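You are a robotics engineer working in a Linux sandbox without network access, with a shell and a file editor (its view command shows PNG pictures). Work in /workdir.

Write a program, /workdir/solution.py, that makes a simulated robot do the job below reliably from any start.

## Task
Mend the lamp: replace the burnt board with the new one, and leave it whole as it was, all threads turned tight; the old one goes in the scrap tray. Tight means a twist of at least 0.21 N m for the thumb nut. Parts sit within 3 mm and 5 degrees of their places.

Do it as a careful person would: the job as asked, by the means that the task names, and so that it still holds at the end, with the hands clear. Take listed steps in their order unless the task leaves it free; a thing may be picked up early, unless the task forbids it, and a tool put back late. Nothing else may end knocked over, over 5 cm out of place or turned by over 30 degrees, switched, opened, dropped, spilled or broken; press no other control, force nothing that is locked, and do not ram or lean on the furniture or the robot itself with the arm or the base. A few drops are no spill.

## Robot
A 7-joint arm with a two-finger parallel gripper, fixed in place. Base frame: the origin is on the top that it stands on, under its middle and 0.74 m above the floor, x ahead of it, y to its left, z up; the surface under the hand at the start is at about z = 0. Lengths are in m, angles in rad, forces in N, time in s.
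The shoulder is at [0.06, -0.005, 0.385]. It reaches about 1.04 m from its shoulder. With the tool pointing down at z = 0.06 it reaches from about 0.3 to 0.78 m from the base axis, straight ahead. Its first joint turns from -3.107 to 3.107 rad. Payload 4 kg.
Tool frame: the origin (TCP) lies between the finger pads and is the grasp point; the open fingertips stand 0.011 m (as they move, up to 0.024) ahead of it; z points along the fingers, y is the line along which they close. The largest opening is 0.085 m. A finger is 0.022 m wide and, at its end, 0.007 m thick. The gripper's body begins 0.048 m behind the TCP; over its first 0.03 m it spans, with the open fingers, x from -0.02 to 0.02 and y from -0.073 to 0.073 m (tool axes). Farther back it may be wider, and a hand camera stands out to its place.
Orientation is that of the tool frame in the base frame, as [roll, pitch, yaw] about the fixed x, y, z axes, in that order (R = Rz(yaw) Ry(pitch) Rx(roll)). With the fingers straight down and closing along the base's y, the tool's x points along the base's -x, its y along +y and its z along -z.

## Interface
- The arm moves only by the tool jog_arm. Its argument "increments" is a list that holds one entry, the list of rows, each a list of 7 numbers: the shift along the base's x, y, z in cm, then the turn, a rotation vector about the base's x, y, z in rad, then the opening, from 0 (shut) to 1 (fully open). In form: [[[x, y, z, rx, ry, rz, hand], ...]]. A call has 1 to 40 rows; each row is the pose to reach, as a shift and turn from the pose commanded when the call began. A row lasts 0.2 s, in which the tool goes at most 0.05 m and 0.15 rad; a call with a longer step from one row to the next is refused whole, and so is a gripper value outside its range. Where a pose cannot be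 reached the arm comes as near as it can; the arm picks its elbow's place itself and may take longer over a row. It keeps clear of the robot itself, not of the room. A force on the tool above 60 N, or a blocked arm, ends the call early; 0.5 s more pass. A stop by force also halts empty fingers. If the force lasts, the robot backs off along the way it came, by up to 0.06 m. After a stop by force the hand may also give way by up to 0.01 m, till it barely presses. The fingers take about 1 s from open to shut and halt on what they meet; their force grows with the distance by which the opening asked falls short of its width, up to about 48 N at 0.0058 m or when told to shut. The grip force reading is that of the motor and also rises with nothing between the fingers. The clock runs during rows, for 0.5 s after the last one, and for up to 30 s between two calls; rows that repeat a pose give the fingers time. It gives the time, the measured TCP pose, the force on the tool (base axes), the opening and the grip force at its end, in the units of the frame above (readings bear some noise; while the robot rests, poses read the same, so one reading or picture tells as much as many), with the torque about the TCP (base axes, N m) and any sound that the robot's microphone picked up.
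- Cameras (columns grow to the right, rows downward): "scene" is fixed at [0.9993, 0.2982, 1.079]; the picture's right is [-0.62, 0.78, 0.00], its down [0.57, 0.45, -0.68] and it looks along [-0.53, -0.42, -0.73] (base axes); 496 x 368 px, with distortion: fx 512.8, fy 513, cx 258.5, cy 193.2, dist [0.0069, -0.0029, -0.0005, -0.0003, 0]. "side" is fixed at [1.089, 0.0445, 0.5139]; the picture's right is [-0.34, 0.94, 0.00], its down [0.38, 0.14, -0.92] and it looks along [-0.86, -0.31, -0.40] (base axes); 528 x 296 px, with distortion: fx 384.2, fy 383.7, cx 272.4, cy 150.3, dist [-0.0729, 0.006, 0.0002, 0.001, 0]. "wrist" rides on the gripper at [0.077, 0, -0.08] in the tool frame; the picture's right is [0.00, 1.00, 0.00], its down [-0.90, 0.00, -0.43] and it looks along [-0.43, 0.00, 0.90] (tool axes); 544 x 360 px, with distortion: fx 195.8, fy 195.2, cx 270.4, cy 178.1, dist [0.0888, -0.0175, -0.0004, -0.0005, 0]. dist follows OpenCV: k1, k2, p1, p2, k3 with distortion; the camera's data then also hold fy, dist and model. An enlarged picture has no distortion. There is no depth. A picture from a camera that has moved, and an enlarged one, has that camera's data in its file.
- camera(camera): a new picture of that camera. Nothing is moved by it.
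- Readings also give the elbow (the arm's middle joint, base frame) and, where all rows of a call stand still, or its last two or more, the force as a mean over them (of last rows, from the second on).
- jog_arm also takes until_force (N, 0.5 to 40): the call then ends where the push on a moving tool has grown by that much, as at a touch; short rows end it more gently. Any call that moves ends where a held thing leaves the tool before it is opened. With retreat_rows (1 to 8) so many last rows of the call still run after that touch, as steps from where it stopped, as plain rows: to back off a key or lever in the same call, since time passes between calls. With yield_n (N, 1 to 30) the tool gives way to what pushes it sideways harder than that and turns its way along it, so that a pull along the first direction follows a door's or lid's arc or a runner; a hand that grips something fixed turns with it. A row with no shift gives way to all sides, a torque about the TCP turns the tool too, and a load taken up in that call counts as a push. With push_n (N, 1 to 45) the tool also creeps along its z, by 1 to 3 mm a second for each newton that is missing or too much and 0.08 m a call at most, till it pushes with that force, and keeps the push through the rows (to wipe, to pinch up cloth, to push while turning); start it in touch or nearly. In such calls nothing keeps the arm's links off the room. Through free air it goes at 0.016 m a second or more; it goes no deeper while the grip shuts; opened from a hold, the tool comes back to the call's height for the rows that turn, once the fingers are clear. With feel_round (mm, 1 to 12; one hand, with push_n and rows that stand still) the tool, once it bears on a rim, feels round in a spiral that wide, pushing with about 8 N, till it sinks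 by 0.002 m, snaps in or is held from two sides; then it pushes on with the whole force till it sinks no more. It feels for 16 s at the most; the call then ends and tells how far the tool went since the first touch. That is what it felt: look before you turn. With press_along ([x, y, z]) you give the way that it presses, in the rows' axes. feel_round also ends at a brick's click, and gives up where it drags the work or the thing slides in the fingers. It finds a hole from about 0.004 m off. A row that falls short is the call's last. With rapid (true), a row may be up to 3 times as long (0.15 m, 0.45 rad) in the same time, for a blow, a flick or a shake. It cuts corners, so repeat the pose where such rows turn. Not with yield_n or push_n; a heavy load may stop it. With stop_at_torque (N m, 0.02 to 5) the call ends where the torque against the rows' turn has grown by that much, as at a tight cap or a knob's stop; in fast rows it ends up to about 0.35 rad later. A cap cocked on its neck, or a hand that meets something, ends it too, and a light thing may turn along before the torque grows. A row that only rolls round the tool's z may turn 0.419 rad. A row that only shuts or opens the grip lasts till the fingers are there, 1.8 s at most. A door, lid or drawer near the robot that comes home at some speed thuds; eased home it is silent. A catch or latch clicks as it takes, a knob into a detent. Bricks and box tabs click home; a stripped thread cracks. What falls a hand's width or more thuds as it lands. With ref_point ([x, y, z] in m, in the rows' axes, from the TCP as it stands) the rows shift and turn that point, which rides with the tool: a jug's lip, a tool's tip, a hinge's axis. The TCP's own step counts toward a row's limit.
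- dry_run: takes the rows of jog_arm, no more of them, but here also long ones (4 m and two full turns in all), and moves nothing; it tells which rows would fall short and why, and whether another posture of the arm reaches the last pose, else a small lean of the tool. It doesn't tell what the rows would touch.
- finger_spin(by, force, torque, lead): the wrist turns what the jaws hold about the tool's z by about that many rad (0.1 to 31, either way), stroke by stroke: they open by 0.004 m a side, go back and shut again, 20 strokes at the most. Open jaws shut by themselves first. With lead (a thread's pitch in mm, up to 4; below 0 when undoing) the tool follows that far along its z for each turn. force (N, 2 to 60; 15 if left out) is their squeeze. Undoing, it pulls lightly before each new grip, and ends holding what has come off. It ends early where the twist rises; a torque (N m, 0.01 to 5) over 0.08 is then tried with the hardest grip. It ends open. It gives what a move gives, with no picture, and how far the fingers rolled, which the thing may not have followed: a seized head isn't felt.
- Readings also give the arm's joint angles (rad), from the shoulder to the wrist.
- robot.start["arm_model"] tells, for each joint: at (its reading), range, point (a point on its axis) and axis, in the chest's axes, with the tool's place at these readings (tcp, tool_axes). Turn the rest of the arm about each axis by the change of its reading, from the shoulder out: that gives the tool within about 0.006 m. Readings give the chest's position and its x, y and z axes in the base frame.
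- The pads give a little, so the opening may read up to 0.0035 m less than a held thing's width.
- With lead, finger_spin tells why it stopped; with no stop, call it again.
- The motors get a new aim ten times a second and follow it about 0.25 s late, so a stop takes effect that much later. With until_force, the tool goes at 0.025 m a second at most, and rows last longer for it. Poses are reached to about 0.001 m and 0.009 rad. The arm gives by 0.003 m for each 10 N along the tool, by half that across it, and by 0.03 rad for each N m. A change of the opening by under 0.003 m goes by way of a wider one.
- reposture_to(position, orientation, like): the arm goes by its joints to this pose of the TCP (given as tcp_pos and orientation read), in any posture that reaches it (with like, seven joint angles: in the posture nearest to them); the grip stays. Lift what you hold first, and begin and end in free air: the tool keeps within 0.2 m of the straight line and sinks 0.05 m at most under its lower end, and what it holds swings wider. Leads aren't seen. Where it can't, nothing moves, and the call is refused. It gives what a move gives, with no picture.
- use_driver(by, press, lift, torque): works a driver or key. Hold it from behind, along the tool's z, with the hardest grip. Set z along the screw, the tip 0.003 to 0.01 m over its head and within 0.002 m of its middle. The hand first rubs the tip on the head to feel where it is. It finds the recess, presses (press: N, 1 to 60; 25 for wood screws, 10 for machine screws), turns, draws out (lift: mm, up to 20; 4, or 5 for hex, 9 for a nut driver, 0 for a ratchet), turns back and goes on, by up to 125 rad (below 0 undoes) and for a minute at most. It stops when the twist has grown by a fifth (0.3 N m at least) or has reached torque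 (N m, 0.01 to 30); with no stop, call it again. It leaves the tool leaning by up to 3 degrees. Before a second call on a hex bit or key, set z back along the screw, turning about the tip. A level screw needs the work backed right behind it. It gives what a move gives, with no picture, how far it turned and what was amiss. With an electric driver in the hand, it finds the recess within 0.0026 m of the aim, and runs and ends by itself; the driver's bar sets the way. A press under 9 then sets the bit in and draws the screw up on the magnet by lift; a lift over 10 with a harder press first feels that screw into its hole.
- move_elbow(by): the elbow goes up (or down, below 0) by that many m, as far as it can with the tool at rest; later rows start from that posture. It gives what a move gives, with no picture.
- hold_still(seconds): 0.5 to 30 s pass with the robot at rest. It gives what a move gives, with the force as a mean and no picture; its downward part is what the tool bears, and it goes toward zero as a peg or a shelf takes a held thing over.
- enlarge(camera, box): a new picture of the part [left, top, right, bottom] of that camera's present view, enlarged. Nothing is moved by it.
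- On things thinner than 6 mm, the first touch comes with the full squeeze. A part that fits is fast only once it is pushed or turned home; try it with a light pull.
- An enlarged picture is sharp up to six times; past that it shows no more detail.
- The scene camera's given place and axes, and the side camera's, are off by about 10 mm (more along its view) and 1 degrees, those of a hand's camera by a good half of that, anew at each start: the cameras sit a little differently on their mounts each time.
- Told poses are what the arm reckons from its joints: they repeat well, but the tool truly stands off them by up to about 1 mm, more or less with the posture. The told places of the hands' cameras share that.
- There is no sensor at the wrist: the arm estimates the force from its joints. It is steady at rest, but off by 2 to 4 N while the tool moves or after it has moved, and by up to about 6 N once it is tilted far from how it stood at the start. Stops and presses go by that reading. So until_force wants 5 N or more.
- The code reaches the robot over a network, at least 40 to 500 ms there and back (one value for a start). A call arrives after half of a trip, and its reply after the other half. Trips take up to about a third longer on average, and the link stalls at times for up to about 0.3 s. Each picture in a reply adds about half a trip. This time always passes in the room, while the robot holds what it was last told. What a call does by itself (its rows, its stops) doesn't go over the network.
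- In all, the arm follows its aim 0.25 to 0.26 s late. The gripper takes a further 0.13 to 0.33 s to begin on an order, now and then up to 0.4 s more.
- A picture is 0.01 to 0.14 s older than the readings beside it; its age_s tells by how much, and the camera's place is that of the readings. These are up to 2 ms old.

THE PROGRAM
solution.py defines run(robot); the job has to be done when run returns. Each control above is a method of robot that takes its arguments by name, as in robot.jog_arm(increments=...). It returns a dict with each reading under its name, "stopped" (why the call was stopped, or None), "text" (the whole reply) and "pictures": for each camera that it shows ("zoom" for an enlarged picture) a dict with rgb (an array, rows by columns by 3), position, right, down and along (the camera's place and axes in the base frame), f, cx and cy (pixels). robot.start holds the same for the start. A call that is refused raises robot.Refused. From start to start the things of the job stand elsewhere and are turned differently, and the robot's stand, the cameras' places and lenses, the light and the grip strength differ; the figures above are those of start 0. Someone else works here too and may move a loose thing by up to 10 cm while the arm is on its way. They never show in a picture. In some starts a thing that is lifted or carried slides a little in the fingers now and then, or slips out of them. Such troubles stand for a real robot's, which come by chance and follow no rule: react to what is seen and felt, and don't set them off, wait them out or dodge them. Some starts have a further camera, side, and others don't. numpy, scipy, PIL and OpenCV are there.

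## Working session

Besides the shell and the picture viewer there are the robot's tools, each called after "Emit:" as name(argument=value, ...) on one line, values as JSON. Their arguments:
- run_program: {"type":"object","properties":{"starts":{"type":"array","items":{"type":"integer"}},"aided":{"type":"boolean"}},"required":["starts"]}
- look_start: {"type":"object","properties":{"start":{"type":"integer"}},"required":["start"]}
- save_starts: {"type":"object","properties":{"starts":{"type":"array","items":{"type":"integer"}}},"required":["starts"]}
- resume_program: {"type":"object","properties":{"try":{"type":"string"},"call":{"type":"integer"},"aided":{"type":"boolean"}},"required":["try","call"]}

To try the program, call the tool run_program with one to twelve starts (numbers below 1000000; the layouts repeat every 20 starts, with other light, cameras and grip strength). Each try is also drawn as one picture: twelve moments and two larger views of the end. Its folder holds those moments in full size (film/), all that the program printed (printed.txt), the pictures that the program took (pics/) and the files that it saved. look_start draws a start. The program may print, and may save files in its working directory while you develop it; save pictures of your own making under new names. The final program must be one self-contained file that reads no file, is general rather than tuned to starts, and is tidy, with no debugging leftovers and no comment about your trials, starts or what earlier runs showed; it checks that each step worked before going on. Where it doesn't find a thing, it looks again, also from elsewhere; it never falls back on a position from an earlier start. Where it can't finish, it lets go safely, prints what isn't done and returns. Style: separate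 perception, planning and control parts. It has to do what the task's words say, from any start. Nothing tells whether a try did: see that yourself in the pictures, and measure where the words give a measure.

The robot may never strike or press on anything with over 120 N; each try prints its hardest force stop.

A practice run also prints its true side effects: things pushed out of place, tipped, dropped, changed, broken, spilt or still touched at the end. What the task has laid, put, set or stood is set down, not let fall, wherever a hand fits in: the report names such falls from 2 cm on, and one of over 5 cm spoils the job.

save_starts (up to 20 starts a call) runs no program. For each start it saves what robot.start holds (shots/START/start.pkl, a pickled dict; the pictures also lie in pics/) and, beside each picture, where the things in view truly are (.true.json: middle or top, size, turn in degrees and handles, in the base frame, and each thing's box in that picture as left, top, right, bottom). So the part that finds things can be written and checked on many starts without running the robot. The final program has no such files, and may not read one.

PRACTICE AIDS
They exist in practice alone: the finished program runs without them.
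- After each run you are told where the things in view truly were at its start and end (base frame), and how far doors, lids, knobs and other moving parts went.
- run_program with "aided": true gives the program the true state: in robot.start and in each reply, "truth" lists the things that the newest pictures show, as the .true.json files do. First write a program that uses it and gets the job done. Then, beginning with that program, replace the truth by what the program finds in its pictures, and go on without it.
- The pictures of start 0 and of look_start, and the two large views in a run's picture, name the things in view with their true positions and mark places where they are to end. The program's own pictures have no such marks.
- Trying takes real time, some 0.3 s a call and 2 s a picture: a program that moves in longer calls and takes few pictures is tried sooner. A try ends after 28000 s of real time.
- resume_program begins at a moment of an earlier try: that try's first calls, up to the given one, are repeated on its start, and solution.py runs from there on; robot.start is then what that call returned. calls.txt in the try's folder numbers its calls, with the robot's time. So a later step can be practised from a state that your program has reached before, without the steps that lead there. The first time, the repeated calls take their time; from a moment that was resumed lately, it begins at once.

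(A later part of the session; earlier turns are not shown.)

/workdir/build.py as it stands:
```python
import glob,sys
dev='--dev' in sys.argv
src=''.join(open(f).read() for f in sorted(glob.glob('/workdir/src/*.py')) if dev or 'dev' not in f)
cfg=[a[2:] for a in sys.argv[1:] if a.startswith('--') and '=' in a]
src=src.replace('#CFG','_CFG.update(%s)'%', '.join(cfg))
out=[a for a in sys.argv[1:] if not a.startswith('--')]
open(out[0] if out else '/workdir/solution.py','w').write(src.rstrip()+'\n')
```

Emit:
run_program(starts=[132,133,134,135,136,137,138,139,140,141,142,143], aided=true)

```text
start 132: the program ran to its end; ended at 1521 s after 546 calls; force stops 0; side effects: uv nut0 on the floor; picture: runs/035_start132/film.png
truly, at the start (base frame, m): board middle [0.27, -0.226, 0.009], turned 176.0 degrees; reflector middle [0.5, -0.163, 0.08], turned 0.0 degrees; amber shield middle [0.5, -0.163, 0.096], turned 0.0 degrees; thumb nut middle [0.415, -0.163, 0.113], turned 0.0 degrees; thumb nut middle [0.585, -0.163, 0.113], turned 0.0 degrees; burnt board middle [0.5, -0.163, 0.064], turned 0.0 degrees; scrap top [0.88, -0.11, 0.004], turned 0.0 degrees; leaflet middle [0.49, 0.059, 0.133], turned -19.0 degrees
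truly, at the end (base frame, m): board middle [0.27, -0.226, 0.009], turned 176.0 degrees; reflector middle [0.5, -0.163, 0.08], turned 0.0 degrees; lamp window middle [0.5, -0.163, 0.093], turned 0.0 degrees; amber shield middle [0.5, -0.163, 0.096], turned 0.0 degrees; thumb nut middle [0.711, -0.15, 0.01], turned 139.0 degrees; burnt board middle [0.5, -0.163, 0.064], turned 0.0 degrees; scrap top [0.88, -0.11, 0.004], turned 0.0 degrees; lid middle [0.78, -0.3, 0.164], turned -7.0 degrees; leaflet middle [0.49, 0.059, 0.133], turned -19.0 degrees; full ink bottle middle [0.78, -0.3, 0.084], turned -7.0 degrees; scrap tray middle [0.88, -0.11, 0.015], turned 0.0 degrees
4 lines; last: Stopped: the second thumb nut is nowhere to be seen. Not done: take off the second thumb nut; take off the shi

start 133: the program ran to its end; ended at 2863 s after 1363 calls; force stops 0; side effects: none; picture: runs/035_start133/film.png
truly, at the start (base frame, m): board middle [0.935, -0.201, 0.009], turned 124.0 degrees; reflector middle [0.55, -0.187, 0.08], turned -180.0 degrees; lamp window middle [0.55, -0.187, 0.093], turned -180.0 degrees; amber shield middle [0.55, -0.187, 0.096], turned -180.0 degrees; thumb nut middle [0.635, -0.187, 0.113], turned -180.0 degrees; thumb nut middle [0.465, -0.187, 0.113], turned -180.0 degrees; burnt board middle [0.55, -0.187, 0.064], turned -180.0 degrees; scrap top [0.17, -0.24, 0.004], turned -180.0 degrees; lid middle [0.27, -0.05, 0.164], turned 173.0 degrees; full ink bottle middle [0.27, -0.05, 0.084], turned 173.0 degrees; leaflet middle [0.437, -0.495, 0.133], turned 177.0 degrees
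truly, at the end (base frame, m): board middle [0.551, -0.187, 0.064], turned 0.0 degrees; reflector middle [0.55, -0.187, 0.08], turned 180.0 degrees; lamp window middle [0.55, -0.186, 0.093], turned 180.0 degrees; amber shield middle [0.55, -0.187, 0.096], turned 180.0 degrees; thumb nut middle [0.635, -0.187, 0.113], turned 24.0 degrees; thumb nut middle [0.465, -0.187, 0.113], turned 146.0 degrees; burnt board middle [0.171, -0.241, 0.013], turned -180.0 degrees; scrap top [0.17, -0.24, 0.004], turned -180.0 degrees; lid middle [0.27, -0.05, 0.164], turned 173.0 degrees; leaflet middle [0.437, -0.495, 0.133], turned 177.0 degrees; full ink bottle middle [0.27, -0.05, 0.084], turned 173.0 degrees
10 lines; last: The lamp is mended and the burnt board is in the scrap tray.

start 134: the program ran to its end; ended at 3470 s after 1447 calls; force stops 0; side effects: none; picture: runs/035_start134/film.png
truly, at the start (base frame, m): board middle [0.276, 0.114, 0.009], turned 156.0 degrees; reflector middle [0.469, 0.238, 0.08], turned 45.0 degrees; lamp window middle [0.469, 0.238, 0.093], turned 45.0 degrees; amber shield middle [0.469, 0.238, 0.096], turned 45.0 degrees; thumb nut middle [0.409, 0.178, 0.113], turned 45.0 degrees; thumb nut middle [0.529, 0.299, 0.113], turned 45.0 degrees; burnt board middle [0.469, 0.238, 0.064], turned 45.0 degrees; scrap top [0.7, 0.545, 0.004], turned 45.0 degrees; lid middle [0.764, 0.34, 0.164], turned 38.0 degrees
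truly, at the end (base frame, m): board middle [0.468, 0.239, 0.064], turned -135.0 degrees; reflector middle [0.469, 0.239, 0.08], turned 45.0 degrees; lamp window middle [0.469, 0.239, 0.093], turned 45.0 degrees; amber shield middle [0.469, 0.239, 0.096], turned 45.0 degrees; thumb nut middle [0.409, 0.178, 0.112], turned -172.0 degrees; thumb nut middle [0.529, 0.299, 0.113], turned -3.0 degrees; burnt board middle [0.7, 0.543, 0.022], turned 45.0 degrees; scrap top [0.7, 0.545, 0.004], turned 45.0 degrees; lid middle [0.764, 0.34, 0.164], turned 38.0 degrees; leaflet middle [0.26, 0.455, 0.133], turned 45.0 degrees; full ink bottle middle [0.764, 0.34, 0.084], turned 38.0 degrees
13 lines; last: The lamp is mended and the burnt board is in the scrap tray.

start 135: the program ran to its end; ended at 1504 s after 886 calls; force stops 0; side effects: none; picture: runs/035_start135/film.png
truly, at the start (base frame, m): board middle [0.296, -0.091, 0.009], turned 103.0 degrees; reflector middle [0.469, 0.238, 0.08], turned 45.0 degrees; amber shield middle [0.469, 0.238, 0.096], turned 45.0 degrees; thumb nut middle [0.409, 0.178, 0.113], turned 45.0 degrees; thumb nut middle [0.529, 0.299, 0.113], turned 45.0 degrees; burnt board middle [0.469, 0.238, 0.064], turned 45.0 degrees; scrap top [0.7, 0.545, 0.004], turned 45.0 degrees
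truly, at the end (base frame, m): board middle [0.469, 0.239, 0.064], turned -135.0 degrees; reflector middle [0.469, 0.239, 0.08], turned 45.0 degrees; amber shield middle [0.47, 0.238, 0.096], turned 45.0 degrees; thumb nut middle [0.409, 0.178, 0.113], turned -5.0 degrees; thumb nut middle [0.529, 0.299, 0.113], turned 75.0 degrees; burnt board middle [0.702, 0.547, 0.013], turned 45.0 degrees; scrap top [0.7, 0.545, 0.004], turned 45.0 degrees; lid middle [0.764, 0.34, 0.164], turned 38.0 degrees; full ink bottle middle [0.764, 0.34, 0.084], turned 38.0 degrees; leaflet middle [0.199, 0.454, 0.133], turned 33.0 degrees
7 lines; last: The lamp is mended and the burnt board is in the scrap tray.

start 136: the program ran to its end; ended at 1938 s after 931 calls; force stops 0; side effects: none; picture: runs/035_start136/film.png
truly, at the start (base frame, m): board middle [0.029, 0.354, 0.009], turned -68.0 degrees; reflector middle [0.257, 0.45, 0.08], turned 45.0 degrees; lamp window middle [0.257, 0.45, 0.093], turned 45.0 degrees; amber shield middle [0.257, 0.45, 0.096], turned 45.0 degrees; thumb nut middle [0.197, 0.39, 0.113], turned 45.0 degrees; thumb nut middle [0.317, 0.511, 0.113], turned 45.0 degrees; burnt board middle [0.257, 0.45, 0.064], turned 45.0 degrees; scrap top [0.488, 0.757, 0.004], turned 45.0 degrees; leaflet middle [0.034, 0.689, 0.133], turned 55.0 degrees
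truly, at the end (base frame, m): board middle [0.257, 0.45, 0.064], turned -135.0 degrees; reflector middle [0.257, 0.451, 0.08], turned 45.0 degrees; lamp window middle [0.257, 0.451, 0.093], turned 45.0 degrees; amber shield middle [0.257, 0.451, 0.096], turned 45.0 degrees; thumb nut middle [0.197, 0.39, 0.113], turned -110.0 degrees; thumb nut middle [0.317, 0.511, 0.113], turned 110.0 degrees; burnt board middle [0.49, 0.757, 0.013], turned 45.0 degrees; scrap top [0.488, 0.757, 0.004], turned 45.0 degrees; lid middle [0.552, 0.552, 0.164], turned 38.0 degrees; leaflet middle [0.034, 0.689, 0.133], turned 55.0 degrees; full ink bottle middle [0.552, 0.552, 0.084], turned 38.0 degrees
9 lines; last: The lamp is mended and the burnt board is in the scrap tray.

start 137: the program ran to its end; ended at 1647 s after 887 calls; force stops 0; side effects: none; picture: runs/035_start137/film.png
truly, at the start (base frame, m): board middle [0.325, 0.074, 0.009], turned -161.0 degrees; reflector middle [0.539, 0.168, 0.08], turned 45.0 degrees; lamp window middle [0.539, 0.168, 0.093], turned 45.0 degrees; amber shield middle [0.539, 0.168, 0.096], turned 45.0 degrees; thumb nut middle [0.479, 0.108, 0.113], turned 45.0 degrees; thumb nut middle [0.6, 0.228, 0.113], turned 45.0 degrees; burnt board middle [0.539, 0.168, 0.064], turned 45.0 degrees; scrap top [0.771, 0.474, 0.004], turned 45.0 degrees; leaflet middle [0.389, 0.476, 0.133], turned 38.0 degrees
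truly, at the end (base frame, m): board middle [0.54, 0.168, 0.064], turned -135.0 degrees; reflector middle [0.54, 0.167, 0.08], turned 45.0 degrees; lamp window middle [0.54, 0.168, 0.093], turned 45.0 degrees; amber shield middle [0.539, 0.168, 0.096], turned 45.0 degrees; thumb nut middle [0.479, 0.108, 0.113], turned 19.0 degrees; thumb nut middle [0.6, 0.228, 0.113], turned 59.0 degrees; burnt board middle [0.771, 0.474, 0.013], turned 45.0 degrees; scrap top [0.771, 0.474, 0.004], turned 45.0 degrees; lid middle [0.834, 0.269, 0.164], turned 38.0 degrees; full ink bottle middle [0.834, 0.269, 0.084], turned 38.0 degrees; leaflet middle [0.389, 0.476, 0.133], turned 38.0 degrees
7 lines; last: The lamp is mended and the burnt board is in the scrap tray.

start 138: the program ran to its end; ended at 2814 s after 1414 calls; force stops 0; side effects: none; picture: runs/035_start138/film.png
truly, at the start (base frame, m): board middle [0.825, -0.164, 0.009], turned 2.0 degrees; reflector middle [0.45, -0.187, 0.08], turned -180.0 degrees; amber shield middle [0.45, -0.187, 0.096], turned -180.0 degrees; thumb nut middle [0.535, -0.187, 0.113], turned -180.0 degrees; thumb nut middle [0.365, -0.187, 0.113], turned -180.0 degrees; burnt board middle [0.45, -0.187, 0.064], turned -180.0 degrees; scrap top [0.07, -0.24, 0.004], turned -180.0 degrees; lid middle [0.17, -0.05, 0.164], turned 173.0 degrees
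truly, at the end (base frame, m): board middle [0.451, -0.187, 0.064], turned 0.0 degrees; reflector middle [0.451, -0.187, 0.08], turned -180.0 degrees; amber shield middle [0.451, -0.188, 0.096], turned 180.0 degrees; thumb nut middle [0.535, -0.187, 0.113], turned 106.0 degrees; thumb nut middle [0.365, -0.187, 0.113], turned 148.0 degrees; burnt board middle [0.071, -0.248, 0.013], turned 179.0 degrees; scrap top [0.07, -0.24, 0.004], turned -180.0 degrees; lid middle [0.17, -0.05, 0.164], turned 173.0 degrees; leaflet middle [0.372, -0.472, 0.133], turned -179.0 degrees; full ink bottle middle [0.17, -0.05, 0.084], turned 173.0 degrees
14 lines; last: The lamp is mended and the burnt board is in the scrap tray.

start 139: the program ran to its end; ended at 2706 s after 1374 calls; force stops 0; side effects: none; picture: runs/035_start139/film.png
truly, at the start (base frame, m): board middle [0.135, 0.262, 0.009], turned -95.0 degrees; reflector middle [0.38, -0.115, 0.08], turned -45.0 degrees; amber shield middle [0.38, -0.115, 0.096], turned -45.0 degrees; thumb nut middle [0.32, -0.055, 0.113], turned -45.0 degrees; thumb nut middle [0.44, -0.175, 0.113], turned -45.0 degrees; burnt board middle [0.38, -0.115, 0.064], turned -45.0 degrees; scrap top [0.686, -0.346, 0.004], turned -45.0 degrees; lid middle [0.481, -0.41, 0.164], turned -52.0 degrees; full ink bottle middle [0.481, -0.41, 0.084], turned -52.0 degrees; leaflet middle [0.526, 0.127, 0.133], turned -56.0 degrees; scrap tray middle [0.686, -0.346, 0.015], turned -45.0 degrees
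truly, at the end (base frame, m): board middle [0.38, -0.116, 0.064], turned 135.0 degrees; reflector middle [0.38, -0.115, 0.08], turned -45.0 degrees; amber shield middle [0.379, -0.115, 0.096], turned -45.0 degrees; thumb nut middle [0.32, -0.055, 0.113], turned -97.0 degrees; thumb nut middle [0.44, -0.175, 0.113], turned -14.0 degrees; burnt board middle [0.686, -0.346, 0.013], turned -45.0 degrees; scrap top [0.686, -0.346, 0.004], turned -45.0 degrees; lid middle [0.481, -0.41, 0.164], turned -52.0 degrees; leaflet middle [0.526, 0.127, 0.133], turned -56.0 degrees; full ink bottle middle [0.481, -0.41, 0.084], turned -52.0 degrees
12 lines; last: The lamp is mended and the burnt board is in the scrap tray.

start 140: the program ran to its end; ended at 2214 s after 1213 calls; force stops 0; side effects: none; picture: runs/035_start140/film.png
truly, at the start (base frame, m): board middle [0.49, -0.325, 0.009], turned 53.0 degrees; reflector middle [0.5, -0.187, 0.08], turned -180.0 degrees; lamp window middle [0.5, -0.187, 0.093], turned -180.0 degrees; amber shield middle [0.5, -0.187, 0.096], turned -180.0 degrees; thumb nut middle [0.585, -0.187, 0.113], turned -180.0 degrees; thumb nut middle [0.415, -0.187, 0.113], turned -180.0 degrees; burnt board middle [0.5, -0.187, 0.064], turned -180.0 degrees; scrap top [0.12, -0.24, 0.004], turned -180.0 degrees; lid middle [0.22, -0.05, 0.164], turned 173.0 degrees; full ink bottle middle [0.22, -0.05, 0.084], turned 173.0 degrees
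truly, at the end (base frame, m): board middle [0.501, -0.187, 0.064], turned -180.0 degrees; reflector middle [0.5, -0.187, 0.08], turned -180.0 degrees; lamp window middle [0.501, -0.188, 0.093], turned -180.0 degrees; amber shield middle [0.5, -0.187, 0.096], turned 180.0 degrees; thumb nut middle [0.585, -0.187, 0.113], turned -159.0 degrees; thumb nut middle [0.415, -0.187, 0.113], turned -42.0 degrees; burnt board middle [0.121, -0.24, 0.013], turned -180.0 degrees; scrap top [0.12, -0.24, 0.004], turned -180.0 degrees; lid middle [0.22, -0.05, 0.164], turned 173.0 degrees; full ink bottle middle [0.22, -0.05, 0.084], turned 173.0 degrees; leaflet middle [0.376, -0.538, 0.133], turned 172.0 degrees
13 lines; last: The lamp is mended and the burnt board is in the scrap tray.

start 141: the program ran to its end; ended at 2080 s after 981 calls; force stops 0; side effects: none; picture: runs/035_start141/film.png
truly, at the start (base frame, m): board middle [0.217, 0.236, 0.009], turned -29.0 degrees; reflector middle [0.327, 0.38, 0.08], turned 45.0 degrees; amber shield middle [0.327, 0.38, 0.096], turned 45.0 degrees; thumb nut middle [0.267, 0.32, 0.113], turned 45.0 degrees; thumb nut middle [0.387, 0.44, 0.113], turned 45.0 degrees; burnt board middle [0.327, 0.38, 0.064], turned 45.0 degrees; scrap top [0.559, 0.686, 0.004], turned 45.0 degrees; lid middle [0.622, 0.481, 0.164], turned 38.0 degrees; full ink bottle middle [0.622, 0.481, 0.084], turned 38.0 degrees
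truly, at the end (base frame, m): board middle [0.328, 0.38, 0.064], turned 45.0 degrees; reflector middle [0.328, 0.38, 0.08], turned 45.0 degrees; amber shield middle [0.327, 0.379, 0.096], turned 45.0 degrees; thumb nut middle [0.267, 0.32, 0.113], turned 21.0 degrees; thumb nut middle [0.387, 0.44, 0.113], turned 149.0 degrees; burnt board middle [0.556, 0.685, 0.013], turned 46.0 degrees; scrap top [0.559, 0.686, 0.004], turned 45.0 degrees; lid middle [0.622, 0.481, 0.164], turned 38.0 degrees; full ink bottle middle [0.622, 0.481, 0.084], turned 38.0 degrees; leaflet middle [0.043, 0.562, 0.133], turned 53.0 degrees
9 lines; last: The lamp is mended and the burnt board is in the scrap tray.

start 142: the program ran to its end; ended at 4203 s after 1654 calls; force stops 0; side effects: uv nut0 is still touched; picture: runs/035_start142/film.png
truly, at the start (base frame, m): board middle [0.165, 0.246, 0.009], turned 61.0 degrees; reflector middle [0.4, 0.137, 0.08], turned 0.0 degrees; lamp window middle [0.4, 0.137, 0.093], turned 0.0 degrees; amber shield middle [0.4, 0.137, 0.096], turned 0.0 degrees; thumb nut middle [0.315, 0.137, 0.113], turned 0.0 degrees; thumb nut middle [0.485, 0.137, 0.113], turned 0.0 degrees; burnt board middle [0.4, 0.137, 0.064], turned 0.0 degrees; scrap top [0.78, 0.19, 0.004], turned 0.0 degrees; leaflet middle [0.357, 0.481, 0.133], turned 1.0 degrees
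truly, at the end (base frame, m): board middle [0.4, 0.137, 0.064], turned 0.0 degrees; reflector middle [0.4, 0.137, 0.081], turned 1.0 degrees; lamp window middle [0.4, 0.137, 0.093], turned 0.0 degrees; amber shield middle [0.399, 0.137, 0.096], turned 0.0 degrees; thumb nut middle [0.315, 0.137, 0.113], turned 177.0 degrees; thumb nut middle [0.485, 0.137, 0.114], turned 41.0 degrees; burnt board middle [0.781, 0.19, 0.013], turned 0.0 degrees; scrap top [0.78, 0.19, 0.004], turned 0.0 degrees; leaflet middle [0.357, 0.5, 0.133], turned 1.0 degrees; lid middle [0.68, 0.0, 0.164], turned -7.0 degrees; full ink bottle middle [0.68, 0.0, 0.084], turned -7.0 degrees
~~~~~~~~~~~~~~^^^^^^^^^^^^^^^^^^^^^^^^^^^^^^
  File "solution.py", line 2248, in call
    if _S['t'] > _CFG.get('cap', 3600): raise _Cap('dev time cap')
                                        ^^^^^^^^^^^^^^^^^^^^^^^^^^
<run_path>._Cap: dev time cap

13 lines; last: Trying again: the thing slipped out of the fingers.

start 143: the program ran to its end; ended at 2786 s after 1235 calls; force stops 0; side effects: none; picture: runs/035_start143/film.png
truly, at the start (base frame, m): board middle [-0.003, 0.257, 0.009], turned 147.0 degrees; reflector middle [0.35, 0.187, 0.08], turned 0.0 degrees; lamp window middle [0.35, 0.187, 0.093], turned 0.0 degrees; amber shield middle [0.35, 0.187, 0.096], turned 0.0 degrees; thumb nut middle [0.265, 0.187, 0.113], turned 0.0 degrees; thumb nut middle [0.435, 0.187, 0.113], turned 0.0 degrees; burnt board middle [0.35, 0.187, 0.064], turned 0.0 degrees; scrap top [0.73, 0.24, 0.004], turned 0.0 degrees; leaflet middle [0.451, 0.527, 0.133], turned 10.0 degrees
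truly, at the end (base frame, m): board middle [0.35, 0.187, 0.064], turned 0.0 degrees; reflector middle [0.35, 0.186, 0.08], turned 0.0 degrees; lamp window middle [0.349, 0.186, 0.093], turned 0.0 degrees; amber shield middle [0.35, 0.187, 0.096], turned 0.0 degrees; thumb nut middle [0.265, 0.187, 0.113], turned -45.0 degrees; thumb nut middle [0.435, 0.187, 0.113], turned -88.0 degrees; burnt board middle [0.72, 0.239, 0.013], turned 0.0 degrees; scrap top [0.73, 0.24, 0.004], turned 0.0 degrees; lid middle [0.63, 0.05, 0.164], turned -7.0 degrees; full ink bottle middle [0.63, 0.05, 0.084], turned -7.0 degrees; leaflet middle [0.451, 0.527, 0.133], turned 10.0 degrees
12 lines; last: The lamp is mended and the burnt board is in the scrap tray.
```

```bash
cd /workdir && python3 lint.py | grep -v shadows; python3 build.py && cp solution.py bak/solution_036.py && wc -l solution.py && grep -E "INJECTED|PRINT|hunt" runs/035_start142/log.txt | cut -c1-150 | head -60
```

```text
long [] lines 2221
2221 solution.py
[206 393s] INJECTED DROP second thumb nut [0.3428, 0.2188, 0.0961]
[206 393s] PRINT Trying again: the thing slipped out of the fingers.
[207 400s] hunt second thumb nut   q [ 0.4  0.6 -0.3  2.1  0.4  0.5  0.8]
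[299 599s] INJECTED DROP reflector [0.4304, -0.088, 0.0369]
[299 599s] PRINT Trying again: the thing slipped out of the fingers.
[300 607s] hunt reflector   q [-0.3  0.7 -0.   2.1  0.1  0.3  0.2]
[341 704s] INJECTED DROP burnt board [0.7765, 0.1901, 0.0688]
[341 704s] PRINT Trying again: the thing slipped out of the fingers.
[342 713s] hunt burnt board   q [ 0.2  1.2 -0.2  0.7  0.2  1.1 -0.4]
[379 826s] hunt burnt board   q [ 0.2  1.2 -0.2  1.   0.4  0.6 -0.5]
[477 1030s] INJECTED DROP window [0.4265, 0.0798, 0.138]
[477 1030s] PRINT Trying again: the thing slipped out of the fingers.
[478 1037s] hunt window   q [-0.1  0.5 -0.4  2.   0.4  0.6 -0.6]
[504 1092s] hunt window   q [-0.4  0.9 -0.3  2.  -0.   0.4 -0.8]
[539 1156s] INJECTED DROP window [0.4293, 0.0645, 0.1226]
[539 1156s] PRINT Trying again: the thing slipped out of the fingers.
[540 1163s] hunt window   q [-0.   0.5 -0.3  2.1  0.3  0.6 -0.4]
[574 1224s] INJECTED DROP window [0.4253, 0.078, 0.1507]
[574 1224s] PRINT Trying again: the thing slipped out of the fingers.
[575 1230s] hunt window   q [ 0.   0.5 -0.2  2.   0.2  0.7 -0.3]
[601 1286s] hunt window   q [-0.2  0.8 -0.2  2.2 -0.3  0.2 -0.6]
[695 1434s] INJECTED DROP first thumb nut [0.5354, 0.1781, 0.1448]
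[695 1434s] PRINT Trying again: the thing slipped out of the fingers.
[696 1442s] hunt first thumb nut   q [ 0.2  0.7 -0.2  1.6  0.2  0.9  0. ]
[743 1565s] hunt first thumb nut   q [-0.9  1.4 -0.3  2.4  0.8 -1.1  0.9]
[786 1678s] hunt first thumb nut   q [-0.5  1.3  0.   2.4  0.9 -1.4  0.5]
[832 1800s] INJECTED DROP first thumb nut [0.4845, 0.1364, 0.1478]
[832 1800s] PRINT Trying again: the thing slipped out of the fingers.
[833 1806s] hunt first thumb nut   q [ 0.1  0.6 -0.2  1.8  0.1  0.8  0.1]
[935 2036s] PRINT Trying again: the fingers did not close on the second thumb nut.
[955 2080s] PRINT Trying again: the thing slipped out of the fingers.
[971 2124s] hunt second thumb nut   q [-0.2  1.3 -0.8  2.   1.9 -0.2 -0.4]
[1143 2777s] hunt second thumb nut   q [-0.3  1.4 -0.8  2.2  0.2 -0.3  1.4]
[1406 3669s] PRINT Trying again: the thing slipped out of the fingers.
[1407 3671s] hunt second thumb nut   q [ 0.7  1.1  0.   1.2  0.   1.4 -0. ]
[1445 3772s] PRINT Trying again: the thing slipped out of the fingers.
[1446 3774s] hunt second thumb nut   q [ 1.7  1.   0.7  2.4 -0.2 -0.3 -0.5]
[1514 3908s] INJECTED DROP second thumb nut [0.3246, 0.1462, 0.1524]
[1514 3908s] PRINT Trying again: the thing slipped out of the fingers.
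[1515 3916s] hunt second thumb nut   q [ 1.1  0.4  0.7  2.3 -0.5  0.6  0.6]
```

```bash
cd /workdir; ls runs | tail -15
```

```text
034_start130
034_start131
035_start132
035_start133
035_start134
035_start135
035_start136
035_start137
035_start138
035_start139
035_start140
035_start141
035_start142
035_start143
x_118
```

```bash
cd /workdir
grep -nE "truth|INJECT|open\(|pickle|TODO" solution.py | head
```

```text
(no output)
```

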